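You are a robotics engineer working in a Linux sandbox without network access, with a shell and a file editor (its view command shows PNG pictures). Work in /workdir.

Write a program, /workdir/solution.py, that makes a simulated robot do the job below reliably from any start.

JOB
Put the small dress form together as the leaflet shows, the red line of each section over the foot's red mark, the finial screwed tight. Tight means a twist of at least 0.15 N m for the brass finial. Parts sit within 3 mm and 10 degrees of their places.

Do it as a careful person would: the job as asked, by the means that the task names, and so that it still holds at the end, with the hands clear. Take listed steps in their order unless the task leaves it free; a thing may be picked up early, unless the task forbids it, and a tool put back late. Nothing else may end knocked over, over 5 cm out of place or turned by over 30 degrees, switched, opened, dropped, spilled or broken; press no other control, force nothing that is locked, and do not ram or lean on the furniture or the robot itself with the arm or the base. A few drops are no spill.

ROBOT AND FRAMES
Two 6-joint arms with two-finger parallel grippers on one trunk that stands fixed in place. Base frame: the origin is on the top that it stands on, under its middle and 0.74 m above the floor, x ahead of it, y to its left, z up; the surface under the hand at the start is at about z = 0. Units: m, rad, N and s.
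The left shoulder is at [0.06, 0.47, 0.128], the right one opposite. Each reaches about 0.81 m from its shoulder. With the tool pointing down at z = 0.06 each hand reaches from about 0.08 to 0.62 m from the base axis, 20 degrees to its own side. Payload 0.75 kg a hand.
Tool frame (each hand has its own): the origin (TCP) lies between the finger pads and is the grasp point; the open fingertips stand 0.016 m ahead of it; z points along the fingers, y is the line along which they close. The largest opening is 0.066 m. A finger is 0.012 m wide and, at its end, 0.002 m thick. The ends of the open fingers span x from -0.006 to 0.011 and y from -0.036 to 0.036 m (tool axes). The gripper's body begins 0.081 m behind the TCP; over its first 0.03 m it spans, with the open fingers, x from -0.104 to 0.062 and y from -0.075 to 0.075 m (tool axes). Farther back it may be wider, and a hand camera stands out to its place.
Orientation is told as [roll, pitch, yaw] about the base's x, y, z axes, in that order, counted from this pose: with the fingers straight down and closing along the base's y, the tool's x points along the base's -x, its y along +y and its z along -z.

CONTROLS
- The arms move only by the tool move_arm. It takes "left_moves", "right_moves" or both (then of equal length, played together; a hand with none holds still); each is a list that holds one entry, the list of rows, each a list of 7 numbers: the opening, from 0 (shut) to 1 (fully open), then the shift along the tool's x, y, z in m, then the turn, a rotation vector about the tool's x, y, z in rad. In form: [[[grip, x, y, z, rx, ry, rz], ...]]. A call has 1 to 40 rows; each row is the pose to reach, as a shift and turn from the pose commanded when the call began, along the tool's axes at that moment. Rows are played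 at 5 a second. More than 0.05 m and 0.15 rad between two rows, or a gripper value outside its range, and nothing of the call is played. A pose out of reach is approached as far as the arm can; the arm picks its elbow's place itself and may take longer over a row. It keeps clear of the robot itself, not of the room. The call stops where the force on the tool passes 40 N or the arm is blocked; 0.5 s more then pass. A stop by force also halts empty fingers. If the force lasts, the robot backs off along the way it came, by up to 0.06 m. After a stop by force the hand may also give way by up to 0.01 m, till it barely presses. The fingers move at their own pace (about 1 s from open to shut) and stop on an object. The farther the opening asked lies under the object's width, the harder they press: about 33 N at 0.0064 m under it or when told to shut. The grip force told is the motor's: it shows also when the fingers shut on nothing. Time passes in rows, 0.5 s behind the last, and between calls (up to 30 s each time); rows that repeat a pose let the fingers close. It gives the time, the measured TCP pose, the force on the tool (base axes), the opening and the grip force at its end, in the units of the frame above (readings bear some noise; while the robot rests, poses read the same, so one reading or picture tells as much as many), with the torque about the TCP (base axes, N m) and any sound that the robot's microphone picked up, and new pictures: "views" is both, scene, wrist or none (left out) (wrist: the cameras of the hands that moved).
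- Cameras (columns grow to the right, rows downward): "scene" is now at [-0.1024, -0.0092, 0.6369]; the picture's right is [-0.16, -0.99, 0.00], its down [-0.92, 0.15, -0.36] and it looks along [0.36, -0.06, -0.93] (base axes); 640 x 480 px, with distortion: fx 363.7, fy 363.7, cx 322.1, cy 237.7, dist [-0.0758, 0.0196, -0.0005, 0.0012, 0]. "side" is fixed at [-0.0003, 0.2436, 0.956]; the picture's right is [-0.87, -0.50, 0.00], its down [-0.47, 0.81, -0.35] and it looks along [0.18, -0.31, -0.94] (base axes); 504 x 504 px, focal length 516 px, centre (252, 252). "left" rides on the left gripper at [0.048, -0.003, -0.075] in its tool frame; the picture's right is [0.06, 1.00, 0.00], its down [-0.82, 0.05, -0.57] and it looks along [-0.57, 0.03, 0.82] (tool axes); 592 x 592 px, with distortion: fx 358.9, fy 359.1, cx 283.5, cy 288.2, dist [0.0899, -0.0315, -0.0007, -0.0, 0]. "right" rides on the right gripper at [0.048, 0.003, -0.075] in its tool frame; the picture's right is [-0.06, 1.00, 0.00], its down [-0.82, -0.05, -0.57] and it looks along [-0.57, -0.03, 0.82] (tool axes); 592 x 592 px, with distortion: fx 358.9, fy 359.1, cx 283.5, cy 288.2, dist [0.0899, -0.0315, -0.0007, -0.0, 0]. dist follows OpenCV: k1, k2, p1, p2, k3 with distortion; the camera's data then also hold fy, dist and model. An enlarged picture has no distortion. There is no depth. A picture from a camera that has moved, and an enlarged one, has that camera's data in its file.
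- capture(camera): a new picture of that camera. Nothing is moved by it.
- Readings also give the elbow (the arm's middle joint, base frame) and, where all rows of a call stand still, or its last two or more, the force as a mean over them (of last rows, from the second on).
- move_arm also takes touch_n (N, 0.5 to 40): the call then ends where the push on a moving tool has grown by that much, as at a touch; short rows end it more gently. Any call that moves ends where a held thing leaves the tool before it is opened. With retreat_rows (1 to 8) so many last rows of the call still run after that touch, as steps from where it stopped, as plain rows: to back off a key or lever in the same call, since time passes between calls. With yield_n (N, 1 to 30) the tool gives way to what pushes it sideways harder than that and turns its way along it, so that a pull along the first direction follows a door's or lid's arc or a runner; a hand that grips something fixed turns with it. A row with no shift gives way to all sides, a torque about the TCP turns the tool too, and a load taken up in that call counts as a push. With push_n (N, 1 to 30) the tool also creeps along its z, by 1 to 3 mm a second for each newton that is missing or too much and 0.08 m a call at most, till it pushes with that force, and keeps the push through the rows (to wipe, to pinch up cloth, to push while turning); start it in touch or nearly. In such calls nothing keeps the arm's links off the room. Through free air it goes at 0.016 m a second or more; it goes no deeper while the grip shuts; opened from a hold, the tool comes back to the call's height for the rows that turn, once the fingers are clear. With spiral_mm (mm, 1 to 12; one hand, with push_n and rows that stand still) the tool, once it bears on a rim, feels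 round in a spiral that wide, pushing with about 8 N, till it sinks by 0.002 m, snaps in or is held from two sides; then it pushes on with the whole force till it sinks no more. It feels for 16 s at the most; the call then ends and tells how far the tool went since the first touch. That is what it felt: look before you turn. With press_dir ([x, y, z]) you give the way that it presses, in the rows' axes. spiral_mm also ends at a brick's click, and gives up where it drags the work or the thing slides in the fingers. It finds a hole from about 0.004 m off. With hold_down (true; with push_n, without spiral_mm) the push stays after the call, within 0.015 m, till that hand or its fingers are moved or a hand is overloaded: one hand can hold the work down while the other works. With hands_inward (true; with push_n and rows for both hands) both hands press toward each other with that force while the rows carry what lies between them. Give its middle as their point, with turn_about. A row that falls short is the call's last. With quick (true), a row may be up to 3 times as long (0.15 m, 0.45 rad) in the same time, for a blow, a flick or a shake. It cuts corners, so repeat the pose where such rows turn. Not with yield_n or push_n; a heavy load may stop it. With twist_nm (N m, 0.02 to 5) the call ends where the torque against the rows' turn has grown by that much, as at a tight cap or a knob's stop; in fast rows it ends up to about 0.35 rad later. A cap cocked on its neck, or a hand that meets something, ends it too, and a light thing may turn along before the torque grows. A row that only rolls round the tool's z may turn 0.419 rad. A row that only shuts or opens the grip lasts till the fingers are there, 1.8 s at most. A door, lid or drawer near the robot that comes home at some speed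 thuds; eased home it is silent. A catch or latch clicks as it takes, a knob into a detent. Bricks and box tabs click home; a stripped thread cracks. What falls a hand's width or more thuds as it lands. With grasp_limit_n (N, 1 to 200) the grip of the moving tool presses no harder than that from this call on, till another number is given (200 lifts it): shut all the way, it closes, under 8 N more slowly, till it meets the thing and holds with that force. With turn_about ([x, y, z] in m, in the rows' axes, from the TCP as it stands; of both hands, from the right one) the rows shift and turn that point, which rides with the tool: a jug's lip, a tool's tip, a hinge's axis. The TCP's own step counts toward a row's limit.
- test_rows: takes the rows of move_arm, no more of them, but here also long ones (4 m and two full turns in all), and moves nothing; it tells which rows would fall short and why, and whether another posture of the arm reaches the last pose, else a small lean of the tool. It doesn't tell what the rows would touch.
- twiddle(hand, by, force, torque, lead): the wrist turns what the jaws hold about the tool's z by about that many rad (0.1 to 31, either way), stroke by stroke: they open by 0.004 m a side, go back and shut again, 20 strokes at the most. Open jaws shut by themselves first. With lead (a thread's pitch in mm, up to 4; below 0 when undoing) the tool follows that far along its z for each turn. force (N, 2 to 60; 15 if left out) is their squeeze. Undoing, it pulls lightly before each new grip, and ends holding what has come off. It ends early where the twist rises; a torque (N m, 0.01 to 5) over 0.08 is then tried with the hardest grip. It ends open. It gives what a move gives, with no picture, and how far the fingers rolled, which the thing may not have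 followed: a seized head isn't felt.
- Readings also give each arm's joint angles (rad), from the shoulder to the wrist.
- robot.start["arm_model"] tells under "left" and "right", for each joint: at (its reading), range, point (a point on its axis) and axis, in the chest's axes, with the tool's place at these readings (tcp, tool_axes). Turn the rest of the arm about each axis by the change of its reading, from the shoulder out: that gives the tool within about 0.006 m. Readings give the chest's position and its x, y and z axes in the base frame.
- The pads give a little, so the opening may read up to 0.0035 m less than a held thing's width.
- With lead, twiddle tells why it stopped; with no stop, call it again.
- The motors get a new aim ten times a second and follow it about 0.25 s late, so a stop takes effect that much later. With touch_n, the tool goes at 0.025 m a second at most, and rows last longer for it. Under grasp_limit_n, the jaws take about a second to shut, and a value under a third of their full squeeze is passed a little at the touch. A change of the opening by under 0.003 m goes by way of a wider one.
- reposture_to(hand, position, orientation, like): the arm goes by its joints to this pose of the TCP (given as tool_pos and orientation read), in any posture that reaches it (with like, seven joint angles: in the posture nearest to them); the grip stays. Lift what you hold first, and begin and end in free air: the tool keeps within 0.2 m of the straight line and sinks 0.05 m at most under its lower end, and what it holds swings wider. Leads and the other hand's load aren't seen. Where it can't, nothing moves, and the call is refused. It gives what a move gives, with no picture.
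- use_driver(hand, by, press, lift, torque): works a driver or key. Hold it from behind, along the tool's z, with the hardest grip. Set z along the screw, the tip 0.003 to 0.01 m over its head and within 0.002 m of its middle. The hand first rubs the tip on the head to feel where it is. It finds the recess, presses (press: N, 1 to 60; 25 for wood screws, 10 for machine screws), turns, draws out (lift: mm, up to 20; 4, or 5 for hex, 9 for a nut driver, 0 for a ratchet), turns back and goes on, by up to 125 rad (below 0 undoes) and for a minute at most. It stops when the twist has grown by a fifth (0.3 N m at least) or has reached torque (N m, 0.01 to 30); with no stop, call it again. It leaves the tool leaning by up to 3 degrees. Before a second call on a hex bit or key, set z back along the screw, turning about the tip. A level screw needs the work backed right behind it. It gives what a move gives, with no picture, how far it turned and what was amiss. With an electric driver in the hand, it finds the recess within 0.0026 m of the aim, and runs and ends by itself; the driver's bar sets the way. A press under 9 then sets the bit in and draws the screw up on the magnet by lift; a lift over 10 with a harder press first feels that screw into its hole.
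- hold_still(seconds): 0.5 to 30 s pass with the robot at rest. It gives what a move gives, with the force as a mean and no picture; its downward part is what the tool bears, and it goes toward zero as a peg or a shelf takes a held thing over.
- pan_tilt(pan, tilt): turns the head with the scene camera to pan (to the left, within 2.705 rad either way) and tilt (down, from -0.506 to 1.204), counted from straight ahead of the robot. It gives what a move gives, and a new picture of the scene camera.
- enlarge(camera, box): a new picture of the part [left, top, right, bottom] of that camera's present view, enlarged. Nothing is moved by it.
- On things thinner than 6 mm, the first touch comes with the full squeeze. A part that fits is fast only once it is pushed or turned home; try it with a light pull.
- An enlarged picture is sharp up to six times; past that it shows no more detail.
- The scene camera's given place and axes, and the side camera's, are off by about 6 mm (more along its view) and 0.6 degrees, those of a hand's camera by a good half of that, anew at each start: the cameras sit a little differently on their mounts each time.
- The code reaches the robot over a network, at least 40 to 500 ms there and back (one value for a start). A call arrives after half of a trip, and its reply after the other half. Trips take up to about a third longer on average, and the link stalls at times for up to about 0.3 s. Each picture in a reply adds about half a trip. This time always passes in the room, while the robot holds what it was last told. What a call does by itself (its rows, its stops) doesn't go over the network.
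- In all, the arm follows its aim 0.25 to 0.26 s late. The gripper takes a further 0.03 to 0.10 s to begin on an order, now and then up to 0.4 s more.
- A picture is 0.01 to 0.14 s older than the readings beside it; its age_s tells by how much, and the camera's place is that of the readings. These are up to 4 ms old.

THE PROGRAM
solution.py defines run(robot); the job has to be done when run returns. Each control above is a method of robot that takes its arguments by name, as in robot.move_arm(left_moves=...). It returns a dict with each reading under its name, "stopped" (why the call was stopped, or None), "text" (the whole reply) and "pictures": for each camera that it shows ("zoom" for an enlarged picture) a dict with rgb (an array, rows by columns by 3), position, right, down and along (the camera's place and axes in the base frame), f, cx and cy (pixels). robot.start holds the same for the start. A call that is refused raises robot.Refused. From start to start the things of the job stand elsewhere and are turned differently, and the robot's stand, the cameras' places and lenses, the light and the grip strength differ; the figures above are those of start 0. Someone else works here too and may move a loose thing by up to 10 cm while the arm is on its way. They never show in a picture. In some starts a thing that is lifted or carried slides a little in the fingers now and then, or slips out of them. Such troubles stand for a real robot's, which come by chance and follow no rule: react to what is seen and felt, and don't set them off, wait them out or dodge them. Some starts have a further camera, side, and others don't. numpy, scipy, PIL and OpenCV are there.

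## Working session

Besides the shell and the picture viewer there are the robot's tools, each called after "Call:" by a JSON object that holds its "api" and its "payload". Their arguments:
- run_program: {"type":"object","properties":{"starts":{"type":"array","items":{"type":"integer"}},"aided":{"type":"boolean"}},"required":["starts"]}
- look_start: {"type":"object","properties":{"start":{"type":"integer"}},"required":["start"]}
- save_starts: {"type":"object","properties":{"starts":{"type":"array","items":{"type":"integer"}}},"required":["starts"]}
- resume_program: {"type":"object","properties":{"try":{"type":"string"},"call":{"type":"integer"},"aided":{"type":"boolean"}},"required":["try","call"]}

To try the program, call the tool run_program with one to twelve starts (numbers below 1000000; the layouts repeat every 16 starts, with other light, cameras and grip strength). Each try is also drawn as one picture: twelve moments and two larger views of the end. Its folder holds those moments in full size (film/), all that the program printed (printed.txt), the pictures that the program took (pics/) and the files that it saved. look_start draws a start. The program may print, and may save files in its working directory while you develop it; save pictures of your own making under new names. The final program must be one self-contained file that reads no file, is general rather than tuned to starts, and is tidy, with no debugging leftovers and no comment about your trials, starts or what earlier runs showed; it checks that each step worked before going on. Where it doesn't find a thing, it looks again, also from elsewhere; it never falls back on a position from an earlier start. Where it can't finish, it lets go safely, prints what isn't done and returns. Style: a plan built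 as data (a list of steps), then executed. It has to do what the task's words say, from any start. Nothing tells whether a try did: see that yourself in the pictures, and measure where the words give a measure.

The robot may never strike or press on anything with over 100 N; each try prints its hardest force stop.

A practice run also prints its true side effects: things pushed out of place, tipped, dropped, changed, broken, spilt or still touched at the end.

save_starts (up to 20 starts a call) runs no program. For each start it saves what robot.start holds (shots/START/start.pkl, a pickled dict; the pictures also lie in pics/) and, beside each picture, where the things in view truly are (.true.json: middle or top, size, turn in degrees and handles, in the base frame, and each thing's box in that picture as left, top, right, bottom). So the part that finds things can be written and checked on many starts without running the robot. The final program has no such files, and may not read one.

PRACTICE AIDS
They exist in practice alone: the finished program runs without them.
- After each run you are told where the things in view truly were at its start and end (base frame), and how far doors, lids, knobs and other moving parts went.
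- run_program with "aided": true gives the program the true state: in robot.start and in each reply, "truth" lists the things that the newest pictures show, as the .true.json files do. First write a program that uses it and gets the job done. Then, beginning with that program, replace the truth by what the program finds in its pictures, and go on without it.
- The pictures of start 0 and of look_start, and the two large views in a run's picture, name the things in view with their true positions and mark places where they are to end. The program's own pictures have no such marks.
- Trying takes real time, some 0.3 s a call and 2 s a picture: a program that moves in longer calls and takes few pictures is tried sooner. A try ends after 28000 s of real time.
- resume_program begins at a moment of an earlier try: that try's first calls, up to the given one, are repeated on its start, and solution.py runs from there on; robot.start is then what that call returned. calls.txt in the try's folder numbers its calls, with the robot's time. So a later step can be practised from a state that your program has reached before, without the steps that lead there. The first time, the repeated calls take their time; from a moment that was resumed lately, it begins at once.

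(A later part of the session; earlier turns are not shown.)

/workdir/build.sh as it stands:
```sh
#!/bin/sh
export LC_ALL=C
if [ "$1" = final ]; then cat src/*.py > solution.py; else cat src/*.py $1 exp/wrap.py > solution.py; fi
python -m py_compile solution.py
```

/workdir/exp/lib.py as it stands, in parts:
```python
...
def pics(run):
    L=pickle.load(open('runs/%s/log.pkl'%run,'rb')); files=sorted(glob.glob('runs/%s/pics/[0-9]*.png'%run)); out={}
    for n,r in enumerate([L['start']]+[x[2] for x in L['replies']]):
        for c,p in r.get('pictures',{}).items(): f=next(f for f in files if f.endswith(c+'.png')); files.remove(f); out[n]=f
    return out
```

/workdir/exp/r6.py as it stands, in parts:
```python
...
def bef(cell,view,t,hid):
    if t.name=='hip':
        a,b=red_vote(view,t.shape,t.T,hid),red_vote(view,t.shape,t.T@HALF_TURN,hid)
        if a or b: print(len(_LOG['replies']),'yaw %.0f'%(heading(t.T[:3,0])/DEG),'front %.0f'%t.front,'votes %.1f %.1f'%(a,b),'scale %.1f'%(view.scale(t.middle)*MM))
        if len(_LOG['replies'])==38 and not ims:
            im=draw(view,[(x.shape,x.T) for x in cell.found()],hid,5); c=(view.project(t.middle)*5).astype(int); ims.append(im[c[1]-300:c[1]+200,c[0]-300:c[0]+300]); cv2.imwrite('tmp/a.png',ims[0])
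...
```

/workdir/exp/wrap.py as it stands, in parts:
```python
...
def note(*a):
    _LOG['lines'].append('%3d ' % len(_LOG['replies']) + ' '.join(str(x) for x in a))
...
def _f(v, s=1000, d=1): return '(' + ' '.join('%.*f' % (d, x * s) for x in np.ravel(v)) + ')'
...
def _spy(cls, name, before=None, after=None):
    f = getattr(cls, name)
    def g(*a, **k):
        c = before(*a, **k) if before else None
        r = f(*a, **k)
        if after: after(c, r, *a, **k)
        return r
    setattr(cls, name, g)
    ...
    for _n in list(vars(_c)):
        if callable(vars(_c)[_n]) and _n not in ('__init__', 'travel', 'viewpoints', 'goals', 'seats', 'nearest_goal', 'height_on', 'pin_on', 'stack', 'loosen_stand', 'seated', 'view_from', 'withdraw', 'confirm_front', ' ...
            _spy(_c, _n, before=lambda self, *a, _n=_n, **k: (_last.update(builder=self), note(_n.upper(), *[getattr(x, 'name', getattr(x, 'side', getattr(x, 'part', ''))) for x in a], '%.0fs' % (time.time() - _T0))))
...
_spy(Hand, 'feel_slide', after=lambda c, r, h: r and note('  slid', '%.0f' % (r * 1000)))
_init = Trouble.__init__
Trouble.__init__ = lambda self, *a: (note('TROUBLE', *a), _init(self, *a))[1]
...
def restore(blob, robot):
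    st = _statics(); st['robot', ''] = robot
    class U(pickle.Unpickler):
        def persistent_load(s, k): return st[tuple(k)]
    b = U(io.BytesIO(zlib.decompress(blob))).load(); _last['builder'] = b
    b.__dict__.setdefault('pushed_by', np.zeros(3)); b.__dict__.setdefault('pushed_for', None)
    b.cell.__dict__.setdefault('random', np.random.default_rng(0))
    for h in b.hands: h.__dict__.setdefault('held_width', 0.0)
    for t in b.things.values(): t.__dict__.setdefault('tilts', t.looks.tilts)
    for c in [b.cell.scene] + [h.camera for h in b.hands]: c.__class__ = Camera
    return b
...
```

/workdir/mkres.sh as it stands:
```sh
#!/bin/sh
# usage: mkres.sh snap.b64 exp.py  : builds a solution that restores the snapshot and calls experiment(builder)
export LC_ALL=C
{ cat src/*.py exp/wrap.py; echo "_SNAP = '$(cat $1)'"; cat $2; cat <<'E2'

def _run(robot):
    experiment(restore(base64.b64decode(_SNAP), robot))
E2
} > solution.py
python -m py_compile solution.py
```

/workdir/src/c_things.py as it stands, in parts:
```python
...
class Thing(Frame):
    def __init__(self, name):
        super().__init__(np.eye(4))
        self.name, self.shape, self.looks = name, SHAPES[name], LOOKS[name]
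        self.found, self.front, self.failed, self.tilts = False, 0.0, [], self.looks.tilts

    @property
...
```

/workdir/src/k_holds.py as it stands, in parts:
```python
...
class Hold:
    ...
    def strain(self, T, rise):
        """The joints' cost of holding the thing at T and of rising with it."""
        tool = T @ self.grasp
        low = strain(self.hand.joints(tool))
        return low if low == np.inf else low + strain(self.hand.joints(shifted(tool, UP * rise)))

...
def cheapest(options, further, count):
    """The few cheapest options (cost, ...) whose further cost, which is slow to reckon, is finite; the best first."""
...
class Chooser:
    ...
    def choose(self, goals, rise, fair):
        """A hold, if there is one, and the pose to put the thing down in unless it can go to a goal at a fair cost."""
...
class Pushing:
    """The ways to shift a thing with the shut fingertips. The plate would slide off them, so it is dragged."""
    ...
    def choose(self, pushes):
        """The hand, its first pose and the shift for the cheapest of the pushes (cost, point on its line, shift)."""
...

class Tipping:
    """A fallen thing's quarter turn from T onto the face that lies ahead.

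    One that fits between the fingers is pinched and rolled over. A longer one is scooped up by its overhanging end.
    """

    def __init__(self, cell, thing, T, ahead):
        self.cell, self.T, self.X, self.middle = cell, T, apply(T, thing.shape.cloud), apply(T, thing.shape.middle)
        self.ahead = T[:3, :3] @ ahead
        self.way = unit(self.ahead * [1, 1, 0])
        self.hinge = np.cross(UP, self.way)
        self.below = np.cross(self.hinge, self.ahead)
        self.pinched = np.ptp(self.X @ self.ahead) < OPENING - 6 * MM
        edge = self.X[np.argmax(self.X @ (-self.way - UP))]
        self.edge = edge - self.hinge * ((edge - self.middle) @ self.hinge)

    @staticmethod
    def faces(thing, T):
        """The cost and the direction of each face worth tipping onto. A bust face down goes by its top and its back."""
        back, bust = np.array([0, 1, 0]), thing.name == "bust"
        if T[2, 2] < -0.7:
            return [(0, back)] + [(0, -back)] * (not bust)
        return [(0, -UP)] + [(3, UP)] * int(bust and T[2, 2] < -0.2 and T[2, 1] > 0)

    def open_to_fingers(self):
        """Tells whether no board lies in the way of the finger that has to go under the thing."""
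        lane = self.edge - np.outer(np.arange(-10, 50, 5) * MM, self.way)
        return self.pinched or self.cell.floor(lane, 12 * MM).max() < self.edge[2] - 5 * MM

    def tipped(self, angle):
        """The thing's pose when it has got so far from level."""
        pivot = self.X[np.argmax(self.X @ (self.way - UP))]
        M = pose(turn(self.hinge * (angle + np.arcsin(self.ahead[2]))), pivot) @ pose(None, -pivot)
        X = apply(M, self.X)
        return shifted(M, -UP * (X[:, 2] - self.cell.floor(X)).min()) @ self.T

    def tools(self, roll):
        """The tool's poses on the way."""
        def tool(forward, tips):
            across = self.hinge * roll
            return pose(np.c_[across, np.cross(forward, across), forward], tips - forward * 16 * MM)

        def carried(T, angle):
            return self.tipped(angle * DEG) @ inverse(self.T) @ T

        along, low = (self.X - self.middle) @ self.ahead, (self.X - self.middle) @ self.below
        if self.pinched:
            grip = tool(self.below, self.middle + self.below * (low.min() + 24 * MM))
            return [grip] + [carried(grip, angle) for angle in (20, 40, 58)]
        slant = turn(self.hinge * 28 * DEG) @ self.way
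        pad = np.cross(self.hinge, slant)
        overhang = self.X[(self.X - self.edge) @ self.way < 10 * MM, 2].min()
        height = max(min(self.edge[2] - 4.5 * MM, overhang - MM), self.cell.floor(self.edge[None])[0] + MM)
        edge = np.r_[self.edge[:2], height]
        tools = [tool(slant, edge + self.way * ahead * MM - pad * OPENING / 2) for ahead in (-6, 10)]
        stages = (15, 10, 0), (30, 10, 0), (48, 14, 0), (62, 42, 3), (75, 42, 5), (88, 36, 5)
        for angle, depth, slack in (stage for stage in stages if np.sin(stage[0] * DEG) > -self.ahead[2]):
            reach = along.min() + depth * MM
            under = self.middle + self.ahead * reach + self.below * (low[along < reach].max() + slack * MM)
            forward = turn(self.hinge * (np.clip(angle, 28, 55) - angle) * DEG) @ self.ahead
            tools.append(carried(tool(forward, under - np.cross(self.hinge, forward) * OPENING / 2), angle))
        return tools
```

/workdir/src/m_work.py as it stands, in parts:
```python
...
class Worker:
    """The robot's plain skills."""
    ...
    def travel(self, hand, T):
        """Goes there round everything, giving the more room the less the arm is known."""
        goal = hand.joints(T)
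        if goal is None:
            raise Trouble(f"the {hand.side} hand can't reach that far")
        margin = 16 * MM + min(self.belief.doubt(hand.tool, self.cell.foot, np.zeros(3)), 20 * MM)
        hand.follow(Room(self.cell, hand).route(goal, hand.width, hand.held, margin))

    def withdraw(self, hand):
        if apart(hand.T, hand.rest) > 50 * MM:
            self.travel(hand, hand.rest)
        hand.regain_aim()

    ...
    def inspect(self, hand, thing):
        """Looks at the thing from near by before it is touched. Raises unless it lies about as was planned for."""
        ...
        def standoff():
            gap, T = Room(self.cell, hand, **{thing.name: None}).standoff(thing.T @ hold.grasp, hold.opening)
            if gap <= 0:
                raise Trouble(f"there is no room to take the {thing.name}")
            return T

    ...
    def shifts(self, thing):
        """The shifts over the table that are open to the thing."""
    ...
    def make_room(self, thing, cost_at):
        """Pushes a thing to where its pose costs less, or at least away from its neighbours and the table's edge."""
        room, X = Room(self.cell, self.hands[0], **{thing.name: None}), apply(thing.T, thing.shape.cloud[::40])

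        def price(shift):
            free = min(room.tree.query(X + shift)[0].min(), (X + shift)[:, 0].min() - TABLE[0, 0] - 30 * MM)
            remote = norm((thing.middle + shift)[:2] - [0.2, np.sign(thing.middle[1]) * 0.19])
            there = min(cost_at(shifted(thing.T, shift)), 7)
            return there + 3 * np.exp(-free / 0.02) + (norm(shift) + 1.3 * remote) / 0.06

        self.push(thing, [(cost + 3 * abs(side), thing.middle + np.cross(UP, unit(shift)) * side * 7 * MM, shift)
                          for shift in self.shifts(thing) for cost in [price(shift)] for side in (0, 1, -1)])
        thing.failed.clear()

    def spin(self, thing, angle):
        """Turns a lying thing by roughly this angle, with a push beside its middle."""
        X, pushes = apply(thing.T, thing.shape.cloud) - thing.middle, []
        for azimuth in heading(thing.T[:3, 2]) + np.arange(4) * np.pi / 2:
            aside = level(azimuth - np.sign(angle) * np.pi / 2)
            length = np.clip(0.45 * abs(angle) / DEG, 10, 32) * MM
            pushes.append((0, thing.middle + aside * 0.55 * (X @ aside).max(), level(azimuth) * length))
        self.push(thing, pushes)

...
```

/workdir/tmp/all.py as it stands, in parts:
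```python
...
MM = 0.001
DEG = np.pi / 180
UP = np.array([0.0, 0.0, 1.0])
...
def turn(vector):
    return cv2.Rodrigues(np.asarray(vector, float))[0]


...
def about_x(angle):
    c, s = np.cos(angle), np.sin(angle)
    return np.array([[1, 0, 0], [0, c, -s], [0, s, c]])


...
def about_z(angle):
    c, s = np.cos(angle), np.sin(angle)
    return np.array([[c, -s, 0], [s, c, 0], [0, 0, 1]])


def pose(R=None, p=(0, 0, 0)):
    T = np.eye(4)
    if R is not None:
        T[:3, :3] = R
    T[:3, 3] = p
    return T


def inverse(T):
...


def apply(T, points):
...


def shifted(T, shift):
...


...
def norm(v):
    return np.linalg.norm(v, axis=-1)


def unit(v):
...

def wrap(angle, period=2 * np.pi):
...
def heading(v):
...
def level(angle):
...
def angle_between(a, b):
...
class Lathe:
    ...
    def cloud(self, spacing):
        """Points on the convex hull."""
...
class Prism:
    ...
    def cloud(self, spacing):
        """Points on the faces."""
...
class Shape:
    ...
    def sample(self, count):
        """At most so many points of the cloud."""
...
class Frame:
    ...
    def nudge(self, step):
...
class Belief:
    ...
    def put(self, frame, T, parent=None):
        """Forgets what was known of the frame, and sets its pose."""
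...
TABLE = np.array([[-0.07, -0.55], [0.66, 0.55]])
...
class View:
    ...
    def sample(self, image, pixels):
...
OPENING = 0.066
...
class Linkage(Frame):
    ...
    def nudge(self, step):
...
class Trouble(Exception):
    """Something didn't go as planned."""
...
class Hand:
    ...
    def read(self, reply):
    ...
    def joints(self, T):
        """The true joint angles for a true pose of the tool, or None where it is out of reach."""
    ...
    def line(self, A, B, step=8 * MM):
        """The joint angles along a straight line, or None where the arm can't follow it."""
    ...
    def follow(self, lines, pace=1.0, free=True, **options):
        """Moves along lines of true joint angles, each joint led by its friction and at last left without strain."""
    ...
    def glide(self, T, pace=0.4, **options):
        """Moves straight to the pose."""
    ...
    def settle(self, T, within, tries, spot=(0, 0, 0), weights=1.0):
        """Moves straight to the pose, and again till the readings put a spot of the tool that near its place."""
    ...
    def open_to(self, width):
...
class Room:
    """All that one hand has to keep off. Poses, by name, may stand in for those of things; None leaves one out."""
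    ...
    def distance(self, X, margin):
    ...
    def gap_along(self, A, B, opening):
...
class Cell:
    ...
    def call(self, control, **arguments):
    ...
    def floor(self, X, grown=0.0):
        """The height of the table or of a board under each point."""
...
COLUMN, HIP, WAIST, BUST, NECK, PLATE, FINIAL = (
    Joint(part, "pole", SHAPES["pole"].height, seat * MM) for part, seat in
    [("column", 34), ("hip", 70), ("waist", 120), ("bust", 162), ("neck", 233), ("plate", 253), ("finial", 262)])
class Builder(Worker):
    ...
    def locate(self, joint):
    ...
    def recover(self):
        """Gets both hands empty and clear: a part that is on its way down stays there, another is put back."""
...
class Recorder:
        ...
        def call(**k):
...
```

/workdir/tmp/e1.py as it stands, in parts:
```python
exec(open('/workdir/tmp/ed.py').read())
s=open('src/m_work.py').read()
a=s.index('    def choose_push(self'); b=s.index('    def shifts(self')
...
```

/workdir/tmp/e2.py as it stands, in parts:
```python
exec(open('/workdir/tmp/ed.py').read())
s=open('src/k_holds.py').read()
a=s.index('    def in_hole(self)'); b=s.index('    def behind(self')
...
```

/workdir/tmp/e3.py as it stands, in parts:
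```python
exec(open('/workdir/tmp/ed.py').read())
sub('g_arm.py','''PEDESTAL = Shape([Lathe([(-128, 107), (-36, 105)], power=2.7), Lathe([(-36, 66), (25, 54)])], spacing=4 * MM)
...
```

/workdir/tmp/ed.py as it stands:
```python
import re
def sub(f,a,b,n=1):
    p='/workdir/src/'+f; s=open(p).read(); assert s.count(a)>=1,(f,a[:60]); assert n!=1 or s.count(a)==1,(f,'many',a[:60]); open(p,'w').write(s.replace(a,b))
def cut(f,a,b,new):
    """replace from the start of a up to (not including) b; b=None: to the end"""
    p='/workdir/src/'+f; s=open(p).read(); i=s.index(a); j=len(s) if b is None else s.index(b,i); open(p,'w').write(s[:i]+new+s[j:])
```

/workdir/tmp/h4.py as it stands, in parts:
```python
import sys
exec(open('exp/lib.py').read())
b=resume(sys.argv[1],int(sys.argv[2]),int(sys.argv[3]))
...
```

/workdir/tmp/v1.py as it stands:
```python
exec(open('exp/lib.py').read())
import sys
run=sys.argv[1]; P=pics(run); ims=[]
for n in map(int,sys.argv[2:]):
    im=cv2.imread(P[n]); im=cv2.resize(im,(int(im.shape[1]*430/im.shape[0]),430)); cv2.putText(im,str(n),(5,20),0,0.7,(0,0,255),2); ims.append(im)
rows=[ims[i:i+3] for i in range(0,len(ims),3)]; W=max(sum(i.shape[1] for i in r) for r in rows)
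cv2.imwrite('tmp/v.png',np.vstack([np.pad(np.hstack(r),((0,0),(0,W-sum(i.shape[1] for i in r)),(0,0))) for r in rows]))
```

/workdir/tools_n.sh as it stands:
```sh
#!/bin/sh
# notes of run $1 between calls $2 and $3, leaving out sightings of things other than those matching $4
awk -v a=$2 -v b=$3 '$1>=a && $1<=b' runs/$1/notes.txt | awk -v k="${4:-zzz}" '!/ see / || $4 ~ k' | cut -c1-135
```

```bash
cd /workdir && export LC_ALL=C OMP_NUM_THREADS=1 && cp -r src old/src_ctx11 && python - <<'E'
import re
p='src/k_holds.py'; s=open(p).read()
a=s.index('class Tipping:')
s=s[:a]+'''class Tipping:
    """A fallen thing's quarter turn from T onto the face that lies ahead.

    One that fits between the fingers is pinched and rolled over. A longer one is scooped up by its overhanging end.
    """
    opening = OPENING

    def __init__(self, cell, thing, T, face):
        self.cell, self.thing, self.face = cell, thing, face
        self.start_from(T)

    def start_from(self, T):
        self.T, self.X, self.middle = T, apply(T, self.thing.shape.cloud), apply(T, self.thing.shape.middle)
        self.ahead = T[:3, :3] @ self.face
        self.way = unit(self.ahead * [1, 1, 0])
        self.hinge = np.cross(UP, self.way)
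        self.below = np.cross(self.hinge, self.ahead)
        self.pinched = np.ptp(self.X @ self.ahead) < OPENING - 6 * MM
        edge = self.X[np.argmax(self.X @ (-self.way - UP))]
        self.edge = edge - self.hinge * ((edge - self.middle) @ self.hinge)

    @staticmethod
    def faces(thing):
        """The directions of the faces worth tipping onto. The bust is harder to raise from its front."""
        back = np.array([0, 1, 0])
        return [-UP] if thing.T[2, 2] > -0.7 else [back] if thing.name == "bust" else [back, -back]

    def feasible(self):
        """Tells whether a finger that has to go under the thing finds a gap there, and no board in its way."""
        lane = self.edge - np.outer(np.arange(-10, 50, 5) * MM, self.way)
        return self.pinched or self.cell.floor(lane, 12 * MM).max() < self.edge[2] - 5 * MM

    def tipped(self, angle):
        """The thing's pose when it has got so far from level."""
        pivot = self.X[np.argmax(self.X @ (self.way - UP))]
        M = pose(turn(self.hinge * (angle + np.arcsin(self.ahead[2]))), pivot) @ pose(None, -pivot)
        X = apply(M, self.X)
        return shifted(M, -UP * (X[:, 2] - self.cell.floor(X)).min()) @ self.T

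    def poses(self):
        """The thing's poses on the way."""
        return [self.tipped(angle * DEG) for angle in (30, 60, 90)]

    def tools(self, roll):
        """The tool's poses on the way."""
        def tool(forward, tips):
            across = self.hinge * roll
            return pose(np.c_[across, np.cross(forward, across), forward], tips - forward * 16 * MM)

        def carried(T, angle):
            return self.tipped(angle * DEG) @ inverse(self.T) @ T

        along, low = (self.X - self.middle) @ self.ahead, (self.X - self.middle) @ self.below
        if self.pinched:
            grip = tool(self.below, self.middle + self.below * (low.min() + 24 * MM))
            return [grip] + [carried(grip, angle) for angle in (20, 40, 58)]
        slant = turn(self.hinge * 28 * DEG) @ self.way
        pad = np.cross(self.hinge, slant)
        overhang = self.X[(self.X - self.edge) @ self.way < 10 * MM, 2].min()
        height = max(min(self.edge[2] - 4.5 * MM, overhang - MM), self.cell.floor(self.edge[None])[0] + MM)
        edge = np.r_[self.edge[:2], height]
        tools = [tool(slant, edge + self.way * ahead * MM - pad * OPENING / 2) for ahead in (-6, 10)]
        stages = (15, 10, 0), (30, 10, 0), (48, 14, 0), (62, 42, 3), (75, 42, 5), (88, 36, 5)
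        for angle, depth, slack in (stage for stage in stages if np.sin(stage[0] * DEG) > -self.ahead[2]):
            reach = along.min() + depth * MM
            under = self.middle + self.ahead * reach + self.below * (low[along < reach].max() + slack * MM)
            forward = turn(self.hinge * (np.clip(angle, 28, 55) - angle) * DEG) @ self.ahead
            tools.append(carried(tool(forward, under - np.cross(self.hinge, forward) * OPENING / 2), angle))
        return tools


class Swivelling(Tipping):
    """A fallen thing's turn on the spot, by the hand from above, which also rocks it level.

    One that fits between the fingers is pinched. On a longer one they bear like a fork.
    """

    def __init__(self, cell, thing, T, face, angle):
        super().__init__(cell, thing, T, face)
        self.angle, self.opening = angle, OPENING if self.pinched else 50 * MM

    def fingertips(self):
        """The point between the fingertips when the thing lies level."""
        T = self.tipped(0)
        X, middle = apply(T, self.thing.shape.cloud), apply(T, self.thing.shape.middle)
        if self.pinched:
            return np.r_[middle[:2], X[:, 2].max() - 28 * MM]
        middle += self.way * 14 * MM
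        borne = (abs((X - middle) @ self.hinge) > self.opening / 2) & (abs((X - middle) @ self.way) < 6 * MM)
        return np.r_[middle[:2], X[borne, 2].max() - 4 * MM]

    def turned(self, T):
        """The poses that something at T takes as it turns along."""
        axis = pose(None, self.fingertips())
        return [axis @ pose(about_z(self.angle * share)) @ inverse(axis) @ T for share in np.linspace(0, 1, 5)]

    def feasible(self):
        """Tells whether no board's edge is in the way."""
        X = np.vstack([apply(T, self.thing.shape.sample(300)) for T in self.poses()])
        return np.all(self.cell.floor(X) < X[:, 2] + 3 * MM)

    def poses(self):
        return self.turned(self.tipped(0))

    def tools(self, roll):
        tips, across = self.fingertips(), (self.way if self.pinched else self.hinge) * roll
        R = np.c_[np.cross(UP, across), across, -UP]
        turning = self.turned(pose(R, tips + UP * 16 * MM))
        first = pose(R, apply(self.T @ inverse(self.tipped(0)), tips) + UP * 16 * MM)
        return turning if self.pinched else [shifted(first, UP * 12 * MM), first, *turning]
'''
open(p,'w').write(s)
p='src/m_work.py'; s=open(p).read()
a=s.index('    def spin(self')
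s=s[:a]+'''    def choose_move(self, moves, rooms):
        """The cost, the hand, the move and the tool's roll for the best of these tippings or swivellings with costs."""
        options = []
        for cost, move in moves:
            swept = np.vstack([apply(T, move.thing.shape.cloud[::20]) for T in move.poses()])
            free = swept[:, 0].min() > TABLE[0, 0] + 20 * MM and rooms[self.hands[0]].distance(swept, 0) > 3 * MM
            for roll in (1, -1) if free and move.feasible() else ():
                tools = [shifted(tool, UP * 3 * MM) for tool in move.tools(roll)]
                options += [(cost + max(strain(hand.joints(tool)) for tool in tools), hand, move, roll, tools)
                            for hand in self.hands]

        def risk(hand, move, roll, tools):
            gap = min(*(rooms[hand].standoff(tool, move.opening)[0] for tool in (tools[0], tools[-1])),
                      *(rooms[hand].gap_along(A, B, move.opening) for A, B in zip(tools, tools[1:])))
            return np.exp(-gap / (4 * MM)) if gap > 0 else np.inf

        return (*cheapest(options, risk, 3), (np.inf, None, None, None))[0][:4]

    def help_up(self, thing):
        """Tips a fallen thing nearer to upright, or else turns or pushes it to where that can be done."""
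        cell, faces = self.cell, Tipping.faces(thing)
        rooms = {hand: Room(cell, hand, **{thing.name: None}) for hand in self.hands}

        def tipping(T):
            return self.choose_move([(0, Tipping(cell, thing, T, face)) for face in faces], rooms)

        def swivels(T, count):
            """Turns all the way round, each with the cost of tipping the thing after it."""
            moves = [Swivelling(cell, thing, T, faces[0], wrap(2 * np.pi * k / count)) for k in range(count)]
            return [(tipping(move.poses()[-1])[0] + abs(move.angle) / 3, move) for move in moves]

        _, hand, move, roll = tipping(thing.T)
        if hand is None:
            costs, moves = zip(*swivels(thing.T, 24))
            narrow = np.sum([np.roll(costs, k) == np.inf for k in (-1, 1)], 0)
            _, hand, move, roll = self.choose_move(zip(costs + narrow, moves), rooms)
        if hand:
            self.carry_through(hand, move, roll)
        else:
            self.make_room(thing, lambda T: min(cost for cost, _ in swivels(T, 5)))

    def carry_through(self, hand, move, roll):
        """Tips or swivels a fallen thing, after a look at it from near by."""
        thing, first = move.thing, shifted(move.tools(roll)[0], UP * 3 * MM)
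        hand.open_to(move.opening)
        self.travel(hand, Room(self.cell, hand, **{thing.name: None}).standoff(first, move.opening)[1])
        self.inspect(hand, thing)
        move.start_from(thing.T)
        tools = move.tools(roll)
        lines = [hand.line(A, B) for A, B in zip(tools, tools[1:])]
        if any(line is None for line in lines):
            raise Trouble(f"the {hand.side} hand can't help the {thing.name} up")
        hand.settle(tools[0], MM, 3)
        thing.found = False
        if move.pinched:
            hand.open_to(0)
        hand.follow([np.vstack(lines)], 0.25, free=False)
        hand.open_to(move.opening)
        hand.glide(shifted(hand.T, -hand.T[:3, 2] * 55 * MM))
        self.withdraw(hand)
'''
s=s.replace('''            there = min(cost_at(shifted(thing.T, shift)), 7)
            return there + 3 * np.exp(-free / 0.02) + (norm(shift) + 1.3 * remote) / 0.06
''','''            there = min(cost_at(shifted(thing.T, shift)) + norm(shift) / 0.06, 8)
            return there + 3 * np.exp(-free / 0.02) + remote / 0.045
''')
open(p,'w').write(s)
p='exp/wrap.py'; s=open(p).read()
s=s.replace("'choose_tipping'","'choose_move'")
s=s.replace("_init = Trouble.__init__","_spy(Worker, 'carry_through', before=lambda b, h, m, r: note('  MOVE', type(m).__name__, h.side, 'heading %.0f' % (heading(m.way) / DEG), 'turn %.0f' % (getattr(m, 'angle', 0) / DEG), 'tilt %.0f' % (angle_between(m.T[:3, 2], UP) / DEG), r))\n_init = Trouble.__init__",1)
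open(p,'w').write(s)
E
./build.sh
cat > tmp/h10.py <<'E'
exec(open('exp/lib.py').read())
import sys
b=restore(base64.b64decode(open('tmp/blob120.b64').read()),None); t=b.things['bust']; cell=b.cell
for h in b.hands: h.linkage.read=h.joints(h.rest); h.linkage.nudge(0)
def lay(xy,yaw,tilt):
    R=about_z(yaw*DEG)@about_x(tilt*DEG); T=pose(R,np.r_[xy,0]-R@t.shape.middle); X=apply(T,t.shape.cloud)
    b.belief.put(t,shifted(T,-UP*(X[:,2]-cell.floor(X)).min())); t.found=True
def ct(self,hand,move,roll):
    print('   ',type(move).__name__,hand.side,'turn %.0f'%(getattr(move,'angle',0)/DEG)); t.local=move.poses()[-1]
def push(self,thing,pushes):
    r=Pushing(cell,thing).choose(list(pushes)); print('    push',r[0].side,_f(r[2],d=0)); thing.local=shifted(thing.local,r[2]); X=apply(t.T,t.shape.cloud); t.local=shifted(t.local,-UP*(X[:,2]-cell.floor(X)).min())
Worker.carry_through=ct; Worker.push=push
rng=np.random.default_rng(int(sys.argv[1]))
cases=[((.258,.152),y,113) for y in (99,279)]+[((.316,-.017),5,113)]+[((rng.uniform(.05,.35),rng.uniform(.1,.35)),rng.uniform(0,360),113) for k in range(5)]
for xy,yaw,tilt in cases:
    lay(xy,yaw,tilt); print(_f(t.middle,d=0),'yaw %.0f'%yaw); t0=time.time()
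    for k in range(5):
        if t.T[2,2]>0.7: break
        try: b.help_up(t)
        except Trouble as e: print('   ',e); break
    print('    %.0fs'%(time.time()-t0),'UP' if t.T[2,2]>0.7 else 'no')
E
timeout 250 python -u tmp/h10.py 0
```

```text
(258 152 31) yaw 99
    Swivelling left turn 150
    Tipping left turn 0
    4s UP
(258 152 31) yaw 279
    Swivelling left turn 0
    Tipping left turn 0
    3s UP
(316 -17 24) yaw 5
    Swivelling right turn -180
    Tipping left turn 0
    2s UP
(241 167 31) yaw 15
    Swivelling left turn -90
    Tipping left turn 0
    4s UP
(55 303 24) yaw 329
    push left (80 0 0)
    Swivelling left turn -30
    Tipping left turn 0
    6s UP
(232 282 31) yaw 196
    Swivelling left turn 75
    Tipping left turn 0
    4s UP
(331 304 24) yaw 1
    the bust can't be pushed to a better place
    4s no
(307 108 31) yaw 263
    Swivelling left turn -90
    Tipping left turn 0
    2s UP
```

```bash
cd /workdir && export LC_ALL=C OMP_NUM_THREADS=1 && cat > tmp/x.py <<'E'
def experiment(b):
    b.recover()
    t=b.things['bust']; _fo=Hand.follow
    def follow(hand,lines,pace=1.0,**k):
        if pace!=0.25: return _fo(hand,lines,pace,**k)
        L=lines[0]; cuts=np.linspace(0,len(L)-1,6).astype(int)
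        for a,c in zip(cuts,cuts[1:]):
            _fo(hand,[L[a:c+1]],pace,**k); b.cell.call('capture',camera=hand.side)
    Hand.follow=follow
    b.locate(BUST)
    for k in range(3):
        try:
            if t.T[2,2]>0.7: break
            b.help_up(t); b.locate(BUST); print(_f(t.middle),_f(t.T[:3,2],1,2))
        except Trouble as e: print(e); b.recover(); b.locate(BUST)
E
./mkres.sh tmp/blob120.b64 tmp/x.py
```

```text
(no output)
```

Call:
{"api": "resume_program", "payload": {"try": "037_start120", "call": 237}}

```text
start 120: the program ran to its end; ended at 920 s after 82 calls; force stops 0; side effects: none; picture: runs/041_start120/film.png
truly, at the start (base frame, m): iron foot middle [0.188, -0.06, 0.02], turned -90.0 degrees; square pole middle [0.124, -0.331, 0.028], turned 78.0 degrees; wooden column middle [0.277, -0.051, 0.018], turned 1.0 degrees; hip section middle [0.071, 0.33, 0.025], turned -18.0 degrees; waist section middle [0.027, 0.17, 0.029], turned 22.0 degrees; bust section middle [0.197, 0.211, 0.044], turned -173.0 degrees; neck piece middle [0.232, 0.034, 0.01], turned -175.0 degrees; neck plate middle [0.179, 0.081, 0.013], turned -169.0 degrees; brass finial middle [0.016, -0.109, 0.015], turned 9.0 degrees; yellow t-shirt middle [0.372, -0.544, 0.009], its own corners (two of the hem, then the upper outer ends) [[0.438, -0.423, 0.002], [0.431, -0.425, 0.016], [0.509, -0.525, 0.009], [0.518, -0.535, 0.01]], the middle of its top edge [0.276, -0.447, 0.023], 32% lying open; dress form leaflet middle [0.449, -0.095, 0.133], turned -93.0 degrees; section board middle [0.162, 0.171, 0.004], turned -87.0 degrees; pink scarf middle [0.395, 0.408, 0.018], its own corners [[0.434, 0.383, 0.001], [0.495, 0.49, 0.001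], [0.3, 0.501, 0.001], [0.266, 0.341, 0.001]], 37% lying open; pole board middle [0.138, -0.273, 0.011], turned -102.0 degrees
truly, at the end (base frame, m): iron foot middle [0.19, -0.059, 0.02], turned -91.0 degrees; square pole middle [0.19, -0.06, 0.146], turned 179.0 degrees; wooden column middle [0.191, -0.06, 0.062], turned -1.0 degrees; hip section middle [0.192, -0.059, 0.105], turned -91.0 degrees; waist section middle [0.19, -0.059, 0.151], turned -91.0 degrees; bust section middle [0.271, 0.142, 0.031], turned 131.0 degrees; neck piece middle [0.232, 0.034, 0.01], turned -175.0 degrees; neck plate middle [0.18, 0.081, 0.013], turned -169.0 degrees; brass finial middle [0.016, -0.109, 0.015], turned 9.0 degrees; pink scarf middle [0.395, 0.408, 0.018], its own corners [[0.434, 0.383, 0.001], [0.495, 0.49, 0.001], [0.3, 0.501, 0.001], [0.266, 0.341, 0.001]], 37% lying open; yellow t-shirt middle [0.372, -0.544, 0.009], its own corners (two of the hem, then the upper outer ends) [[0.438, -0.423, 0.002], [0.431, -0.425, 0.016], [0.509, -0.525, 0.009], [0.518, -0.535, 0.01]], the middle of its top edge [0.276, -0.447, 0.023], 32% lying open; pole board middle [0.138, -0.273, 0.011], turned -102.0 degrees; section board middle [0.162, 0.171, 0.004], turned -87.0 degrees; dress form leaflet middle [0.449, -0.095, 0.133], turned -93.0 degrees
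the bust leans otherwise than it seemed
(276.8 141.3 31.6) (0.70 0.60 -0.40)
(277.3 140.5 31.8) (0.69 0.60 -0.39)
calls 82 real 299s cpu 57s troubles 1
```

```bash
cd /workdir && export LC_ALL=C OMP_NUM_THREADS=1 && ./tools_n.sh 041_start120 14 82 bust
```

```text
 14   move left 1 to (330 470 280) err (0.0 0.5 1.6)(0.0 -0.5 0.1) F (1 -1 1)
 14 CHECK_TABLE 58s
 16    see scene bust True 0.86 n85 d0.6 (0.0 -0.2 -0.2)(-0.1 0.6 -0.2)
 16 HELP_UP bust 61s
 16   MOVE Swivelling left heading -81 turn -60 tilt 113 1
 16 CARRY_THROUGH left   65s
 17   grip left 50.0 -> 50.1
 18   move left 1 to (260 147 139) err (-0.4 1.5 -1.7)(0.4 0.1 0.0) F (0 0 0)
 19    see hand bust True 0.91 n138 d0.6 (0.0 -0.1 0.3)(0.0 -0.2 0.0)
 20   move left 1 to (261 144 84) err (0.7 -2.0 1.0)(-0.4 -0.1 0.1) F (1 -2 0)
 21   move left 1 to (261 146 82) err (0.5 0.7 -0.7)(0.0 0.1 0.1) F (-0 -0 0)
 22   move left 1 to (262 145 84) err (1.4 -0.3 0.9)(-0.1 -0.1 0.1) F (1 -1 0)
 23   move left 1 to (262 130 74) err (-0.6 0.2 2.7)(-0.5 -0.4 -0.2) F (-1 2 3)
 25   move left 1 to (263 130 74) err (0.4 0.0 2.9)(-0.3 -0.1 0.3) F (-1 1 1)
 27   move left 1 to (262 128 73) err (-0.6 -1.7 2.6)(-0.4 -0.3 -0.1) F (-0 -0 5)
 29   move left 1 to (262 129 74) err (-1.4 -1.1 2.7)(-0.4 0.0 0.3) F (-2 -1 6)
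 31   move left 1 to (261 129 74) err (-1.6 -1.0 2.7)(-0.4 -0.0 -0.0) F (-1 0 4)
 33   grip left 50.0 -> 50.1
 34   move left 1 to (261 130 126) err (-0.5 1.6 -2.4)(0.3 0.2 0.1) F (-1 -1 -1)
 35   move left 1 to (330 470 277) err (-0.3 -0.3 -1.5)(-0.1 0.3 0.1) F (0 -0 -2)
 35 CHECK_TABLE 135s
 43    cand bust 0.34
 44   find bust False (259 151 31) tilt 113
 44 SEARCH bust 158s
 50    cand bust 0.84
 50   find bust True (276 141 32) tilt 114
 51   move left 1 to (220 87 140) err (0.3 0.0 1.3)(-0.0 -0.2 -0.0) F (-1 2 -0)
 52    cast (4.89 -0.00 0.05)
 52    front bust 11
 52    see hand bust True 0.84 n178 d2.0 (0.7 0.1 -0.7)(0.5 -0.2 -0.2)
 53   move left 1 to (329 470 278) err (-1.3 -0.1 -0.3)(-0.0 -0.2 0.0) F (0 0 1)
 53 HELP_UP bust 200s
 53   MOVE Swivelling left heading -139 turn 0 tilt 113 1
 53 CARRY_THROUGH left   202s
 54   grip left 50.0 -> 50.1
 55   move left 1 to (274 139 142) err (0.9 0.9 0.9)(0.1 -0.0 0.2) F (-0 2 -2)
 56    see hand bust True 0.85 n146 d0.8 (0.6 0.2 -0.3)(0.0 -0.0 -0.0)
 57   move left 1 to (274 138 84) err (0.2 -1.0 0.7)(-0.2 -0.1 -0.1) F (0 -1 -1)
 58   move left 1 to (273 139 82) err (-0.0 0.2 -0.6)(0.1 -0.0 -0.2) F (1 -2 1)
 59   move left 1 to (274 139 75) err (0.9 0.5 3.8)(-0.3 -0.0 -0.0) F (-1 1 10)
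 61   move left 1 to (262 128 74) err (0.2 -0.4 2.6)(-0.1 -0.3 -0.0) F (-1 0 3)
 63   move left 1 to (263 128 73) err (1.0 -0.5 2.2)(-0.3 -0.3 -0.1) F (-1 1 9)
 65   move left 1 to (262 128 73) err (0.7 -0.5 2.3)(-0.3 -0.2 -0.0) F (2 -1 6)
 67   move left 1 to (262 128 73) err (0.6 -0.6 2.3)(-0.3 -0.3 0.1) F (-0 1 4)
 69   grip left 50.0 -> 50.4
 70   move left 1 to (261 128 126) err (-0.4 -0.0 -2.4)(0.4 0.1 0.2) F (-0 -0 -1)
 71   move left 1 to (329 471 278) err (-0.5 1.0 0.3)(-0.0 0.1 -0.0) F (0 -1 -1)
 71 CHECK_TABLE 255s
 79    cand bust 0.85
 79   find bust True (277 140 32) tilt 113
 80   move left 1 to (221 86 139) err (0.4 0.5 0.2)(-0.1 -0.3 0.1) F (-1 1 -0)
 81    cast (4.87 -0.00 0.05)
 81    front bust 10
 81    see hand bust True 0.81 n180 d2.0 (0.6 0.2 -0.5)(0.5 -0.1 -0.1)
 82   move left 1 to (330 470 279) err (0.0 -0.3 1.1)(-0.1 0.0 0.2) F (1 -0 0)
```

```bash
cd /workdir && export LC_ALL=C OMP_NUM_THREADS=1 && python - <<'E'
p='src/k_holds.py'; s=open(p).read()
a=s.index('class Swivelling')
s=s[:a]+'''class Swivelling(Tipping):
    """A fallen thing's turn on the spot, by the hand from above.

    One that fits between the fingers is pinched. On a longer one they bear like a fork.
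    """

    def __init__(self, cell, thing, T, face, angle):
        super().__init__(cell, thing, T, face)
        self.angle, self.opening = angle, OPENING if self.pinched else 50 * MM

    def turned(self, T):
        """The poses that something at T takes as it turns along."""
        return [pose(about_z(angle), self.middle) @ shifted(T, -self.middle) for angle in np.linspace(0, self.angle, 5)]

    def feasible(self):
        """Tells whether no board's edge is in the way."""
        X = np.vstack([apply(T, self.thing.shape.sample(300)) for T in self.poses()])
        return np.all(self.cell.floor(X) < X[:, 2] + 3 * MM)

    def poses(self):
        return self.turned(self.T)

    def tools(self, roll):
        across, X = (self.way if self.pinched else self.hinge) * roll, self.X - self.middle
        borne = (abs(X @ self.hinge) > self.opening / 2) & (abs(X @ self.way) < 6 * MM)
        tips = X[:, 2].max() - 28 * MM if self.pinched else X[borne, 2].max() - 4 * MM
        first = pose(np.c_[np.cross(UP, across), across, -UP], self.middle + UP * (tips + 16 * MM))
        return [shifted(first, UP * 12 * MM)] * (not self.pinched) + self.turned(first)
'''
s=s.replace('''        """The directions of the faces worth tipping onto. The bust is harder to raise from its front."""
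        back = np.array([0, 1, 0])
        return [-UP] if thing.T[2, 2] > -0.7 else [back] if thing.name == "bust" else [back, -back]
''','''        """The directions of the faces worth tipping onto. A bust face down goes by its top and its back."""
        (_, face_down, upright), back, bust = thing.T[2, :3], np.array([0, 1, 0]), thing.name == "bust"
        if upright < -0.7:
            return [back] if bust else [back, -back]
        return [UP if bust and face_down > 0 and upright < -0.2 else -UP]
''')
open(p,'w').write(s)
E
./build.sh; timeout 250 python -u tmp/h10.py 0
sed -i 's/range(3)/range(5)/' tmp/x.py; ./mkres.sh tmp/blob120.b64 tmp/x.py
```

```text
(258 152 31) yaw 99
    Tipping left turn 0
    Swivelling left turn 165
    Tipping left turn 0
    Swivelling left turn -150
    Tipping left turn 0
    4s UP
(258 152 31) yaw 279
    Swivelling left turn 30
    Tipping left turn 0
    Swivelling left turn -165
    Tipping left turn 0
    Swivelling left turn -30
    6s no
(316 -17 24) yaw 5
    push right (4 14 0)
    push left (-0 -15 0)
    push right (0 15 0)
    push left (-0 -15 0)
    push right (0 15 0)
    93s no
(241 167 31) yaw 15
    Swivelling left turn -75
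    Tipping left turn 0
    Swivelling left turn -45
    Tipping left turn 0
    Tipping left turn 0
    5s UP
(55 303 24) yaw 329
    Swivelling left turn -60
    Tipping left turn 0
    Swivelling left turn 120
    Tipping left turn 0
    Swivelling left turn 75
    7s no
(232 282 31) yaw 196
    push left (-41 11 0)
    Tipping left turn 0
    Swivelling left turn 105
    Tipping left turn 0
    Swivelling left turn -45
    48s no
(331 304 24) yaw 1
    the bust can't be pushed to a better place
    3s no
(307 108 31) yaw 263
    Swivelling left turn 75
    Tipping left turn 0
    Swivelling left turn -165
    Tipping left turn 0
    Swivelling left turn 150
    6s no
```

```bash
cd /workdir && export LC_ALL=C OMP_NUM_THREADS=1 && python - <<'E'
exec(open('/workdir/tmp/ed.py').read())
sub('m_work.py','''            there = min(cost_at(shifted(thing.T, shift)) + norm(shift) / 0.06, 8)
            return there + 3 * np.exp(-free / 0.02) + remote / 0.045
''','''            there = min(cost_at(shifted(thing.T, shift)) + norm(shift) / 0.06, 8)
            again = sum(np.exp(-norm(thing.middle + shift - place) / 0.04) for place in thing.pushed_from)
            return there + 3 * np.exp(-free / 0.02) + remote / 0.045 + 3 * again
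''')
sub('m_work.py','''        self.push(thing, [(cost + 3 * abs(side), thing.middle + np.cross(UP, unit(shift)) * side * 7 * MM, shift)
                          for shift in self.shifts(thing) for cost in [price(shift)] for side in (0, 1, -1)])
''','''        pushes = [(cost + 3 * abs(side), thing.middle + np.cross(UP, unit(shift)) * side * 7 * MM, shift)
                  for shift in self.shifts(thing) for cost in [price(shift)] for side in (0, 1, -1)]
        thing.pushed_from.append(thing.middle)
        self.push(thing, pushes)
''')
sub('c_things.py','''        self.found, self.front, self.failed, self.tilts = False, 0.0, [], self.looks.tilts
''','''        self.found, self.front, self.tilts = False, 0.0, self.looks.tilts
        self.failed, self.pushed_from = [], []
''')
p='exp/wrap.py'; s=open(p).read()
s=s.replace("t.__dict__.setdefault('tilts', t.looks.tilts)","t.__dict__.setdefault('tilts', t.looks.tilts); t.__dict__.setdefault('pushed_from', [])")
open(p,'w').write(s)
E
sed -i 's/range(5)/range(6)/' tmp/x.py; ./mkres.sh tmp/blob120.b64 tmp/x.py; sed -e 's/^cases=.*/cases=[((.316,-.017),5,113)]/; s/range(5):/range(8):/' tmp/h10.py > tmp/h11.py; (timeout 280 python -u tmp/h11.py 0 > tmp/h11.out 2>&1 &)
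```

```text
(no output)
```

Call:
{"api": "resume_program", "payload": {"try": "037_start120", "call": 237}}

```text
start 120: the program ran to its end; ended at 1249 s after 205 calls; force stops 0; side effects: none; picture: runs/042_start120/film.png
truly, at the start (base frame, m): iron foot middle [0.188, -0.06, 0.02], turned -90.0 degrees; square pole middle [0.124, -0.331, 0.028], turned 78.0 degrees; wooden column middle [0.277, -0.051, 0.018], turned 1.0 degrees; hip section middle [0.071, 0.33, 0.025], turned -18.0 degrees; waist section middle [0.027, 0.17, 0.029], turned 22.0 degrees; bust section middle [0.197, 0.211, 0.044], turned -173.0 degrees; neck piece middle [0.232, 0.034, 0.01], turned -175.0 degrees; neck plate middle [0.179, 0.081, 0.013], turned -169.0 degrees; brass finial middle [0.016, -0.109, 0.015], turned 9.0 degrees; yellow t-shirt middle [0.372, -0.544, 0.009], its own corners (two of the hem, then the upper outer ends) [[0.438, -0.423, 0.002], [0.431, -0.425, 0.016], [0.509, -0.525, 0.009], [0.518, -0.535, 0.01]], the middle of its top edge [0.276, -0.447, 0.023], 32% lying open; dress form leaflet middle [0.449, -0.095, 0.133], turned -93.0 degrees; section board middle [0.162, 0.171, 0.004], turned -87.0 degrees; pink scarf middle [0.395, 0.408, 0.018], its own corners [[0.434, 0.383, 0.001], [0.495, 0.49, 0.001], [0.3, 0.501, 0.001], [0.266, 0.341, 0.001]], 37% lying open; pole board middle [0.138, -0.273, 0.011], turned -102.0 degrees
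truly, at the end (base frame, m): iron foot middle [0.19, -0.059, 0.02], turned -91.0 degrees; square pole middle [0.19, -0.06, 0.146], turned 179.0 degrees; wooden column middle [0.191, -0.06, 0.062], turned -1.0 degrees; hip section middle [0.192, -0.059, 0.105], turned -91.0 degrees; waist section middle [0.19, -0.059, 0.151], turned -91.0 degrees; bust section middle [0.345, 0.22, 0.023], turned 141.0 degrees; neck piece middle [0.232, 0.034, 0.01], turned -175.0 degrees; neck plate middle [0.19, 0.091, 0.013], turned -170.0 degrees; brass finial middle [0.016, -0.109, 0.015], turned 9.0 degrees; pink scarf middle [0.395, 0.408, 0.018], its own corners [[0.434, 0.383, 0.001], [0.495, 0.49, 0.001], [0.3, 0.501, 0.001], [0.266, 0.341, 0.001]], 37% lying open; yellow t-shirt middle [0.372, -0.544, 0.009], its own corners (two of the hem, then the upper outer ends) [[0.438, -0.423, 0.002], [0.431, -0.425, 0.016], [0.509, -0.525, 0.009], [0.518, -0.535, 0.01]], the middle of its top edge [0.276, -0.447, 0.023], 32% lying open; pole board middle [0.138, -0.273, 0.011], turned -102.0 degrees; section board middle [0.164, 0.172, 0.004], turned -86.0 degrees; dress form leaflet middle [0.449, -0.095, 0.133], turned -93.0 degrees
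(255.1 154.9 31.7) (0.63 0.67 -0.39)
(276.0 177.1 31.6) (0.64 0.66 -0.40)
(295.8 193.8 31.5) (0.79 0.46 -0.40)
(323.8 202.8 26.2) (0.74 0.50 -0.45)
(349.2 220.5 23.4) (0.80 0.46 -0.40)
(351.0 219.9 23.9) (0.59 0.71 -0.39)
calls 205 real 720s cpu 119s troubles 0
```

```bash
cd /workdir && export LC_ALL=C OMP_NUM_THREADS=1 && cat tmp/h11.out; grep MOVE runs/042_start120/notes.txt; ./tools_n.sh 042_start120 46 75 bust; python - <<'E'
exec(open('exp/lib.py').read())
P=pics('042_start120'); print([n for n in P if 50<n<75])
E
```

```text
(316 -17 24) yaw 5
    push right (4 14 0)
    push left (-16 -58 0)
    push right (0 15 0)
    push left (-16 -58 0)
    push left (-0 -24 0)
    push right (13 7 0)
    push right (-16 -58 0)
    push right (15 0 0)
    167s no
 19   MOVE Swivelling left heading 100 turn -90 tilt 113 -1
 48   MOVE Tipping left heading 46 turn 0 tilt 113 -1
 80   MOVE Tipping left heading 46 turn 0 tilt 113 1
113   MOVE Tipping left heading 30 turn 0 tilt 113 1
143   MOVE Tipping left heading 34 turn 0 tilt 117 1
173   MOVE Swivelling left heading 30 turn 30 tilt 113 -1
 46   move left 1 to (204 96 139) err (0.4 0.5 0.9)(-0.2 -0.2 -0.2) F (0 0 -0)
 47    cast (4.91 -0.00 0.05)
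 47    front bust 11
 47    see hand bust True 0.85 n174 d1.9 (0.6 -0.0 -0.3)(0.3 -0.3 -0.1)
 48   move left 1 to (329 469 278) err (-0.5 -0.8 0.1)(-0.1 -0.1 0.1) F (0 0 0)
 48 HELP_UP bust 181s
 48   MOVE Tipping left heading 46 turn 0 tilt 113 -1
 48 CARRY_THROUGH left   182s
 49   grip left 66.0 -> 66.0
 51   move left 2 to (228 126 113) err (0.3 -0.1 0.9)(-0.1 0.0 0.0) F (-1 1 0)
 52    front bust 19
 52    see hand bust True 0.82 n159 d0.8 (-0.1 0.1 -0.0)(-0.2 -0.3 0.0)
 53   move left 1 to (227 126 52) err (-0.2 -0.2 2.2)(-0.0 0.0 -0.1) F (0 2 3)
 54   move left 1 to (227 125 51) err (-0.0 -0.5 2.0)(-0.0 0.1 -0.1) F (-1 -0 5)
 55   move left 1 to (227 125 51) err (0.1 -0.4 1.7)(0.1 -0.0 -0.4) F (-1 -1 9)
 56   move left 1 to (236 137 53) err (-0.4 1.0 -2.7)(-0.1 0.1 0.4) F (0 -1 -1)
 58   move left 1 to (240 139 62) err (-0.8 -1.1 -4.1)(0.1 0.3 0.3) F (0 -3 -1)
 60   move left 1 to (250 148 70) err (0.1 -1.1 -3.1)(-0.0 0.1 0.5) F (0 -1 -0)
 62   move left 1 to (265 164 53) err (-0.2 -0.9 -2.3)(-0.2 0.3 0.3) F (0 -1 -1)
 64   move left 1 to (271 171 72) err (0.3 0.1 -2.1)(0.0 -0.0 0.5) F (1 -1 -1)
 66   grip left 66.0 -> 66.0
 67   move left 1 to (249 148 115) err (-0.3 -0.0 -1.7)(0.2 0.0 0.3) F (1 -1 0)
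 69   move left 1 to (330 470 278) err (0.3 -0.2 -0.0)(-0.0 -0.1 0.1) F (0 1 2)
 69 CHECK_TABLE 256s
[52, 57, 59, 61, 63, 65, 70, 71, 72, 73, 74]
```

```bash
cd /workdir && export LC_ALL=C OMP_NUM_THREADS=1 && python tmp/v1.py 042_start120 52 57 59 61 63 65; python - <<'E'
exec(open('exp/lib.py').read())
for n in (48,80,113,143): pass
E
./tools_n.sh 042_start120 80 100 bust | grep move;  ./tools_n.sh 042_start120 143 165 bust | grep move
```

```text
 80   move left 1 to (331 468 277) err (0.7 -1.6 -0.7)(-0.2 0.3 0.0) F (-0 -1 1)
 82   move left 2 to (248 147 113) err (0.2 -0.9 0.6)(0.0 0.2 0.0) F (1 1 -1)
 84   move left 1 to (249 149 49) err (0.8 1.1 -0.2)(0.1 0.2 0.2) F (-0 -2 -1)
 85   move left 1 to (249 148 49) err (0.6 -0.2 0.2)(-0.1 -0.1 -0.1) F (0 1 0)
 86   move left 1 to (258 158 49) err (-1.2 -1.8 -0.2)(-0.2 -0.1 -0.3) F (-1 -2 2)
 88   move left 1 to (259 159 62) err (-0.4 -0.9 -2.3)(0.3 0.1 -0.2) F (1 -1 -0)
 90   move left 1 to (271 170 72) err (-0.1 -1.2 -1.4)(0.0 -0.0 -0.2) F (0 -2 -0)
 92   move left 1 to (285 187 54) err (-0.7 -0.1 -0.9)(0.0 0.1 -0.3) F (-0 0 -1)
 94   move left 1 to (291 194 72) err (-0.8 0.3 -1.5)(0.0 0.1 -0.2) F (-0 0 -1)
 97   move left 1 to (269 171 117) err (-0.1 0.3 -0.9)(0.0 0.1 0.0) F (-0 -0 0)
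 98   move left 1 to (330 471 278) err (0.3 0.6 -0.4)(-0.0 -0.1 -0.1) F (-1 -0 0)
143   move left 1 to (329 470 279) err (-0.8 -0.4 0.6)(-0.1 -0.2 0.1) F (0 -1 2)
145   move left 2 to (290 180 109) err (-0.3 -0.8 0.1)(0.1 0.0 0.2) F (0 -1 1)
147   move left 1 to (290 180 47) err (-0.3 -0.3 1.6)(0.1 -0.1 -0.1) F (0 0 2)
148   move left 1 to (291 180 47) err (-0.2 -0.3 1.4)(-0.0 -0.1 0.0) F (-2 1 4)
149   move left 1 to (292 180 47) err (0.8 -0.7 1.5)(-0.0 -0.1 -0.3) F (0 2 3)
150   move left 1 to (301 186 48) err (-0.3 -1.4 -1.9)(-0.1 0.0 -0.0) F (1 -1 -0)
152   move left 1 to (304 191 55) err (-0.9 0.6 -3.3)(-0.0 0.2 -0.0) F (-0 1 -0)
154   move left 1 to (316 198 62) err (0.1 0.5 -3.1)(0.1 0.3 -0.2) F (-1 1 -1)
156   move left 1 to (334 209 46) err (0.2 -0.6 -1.9)(-0.2 0.1 -0.0) F (0 0 -1)
158   move left 1 to (341 214 64) err (0.6 0.3 -1.8)(0.1 0.2 0.3) F (-2 2 -1)
161   move left 1 to (315 195 108) err (-0.1 -1.7 -1.3)(-0.0 -0.0 0.1) F (0 -0 1)
162   move left 1 to (331 470 278) err (1.2 -0.0 -0.4)(0.1 -0.0 -0.0) F (-0 0 0)
```

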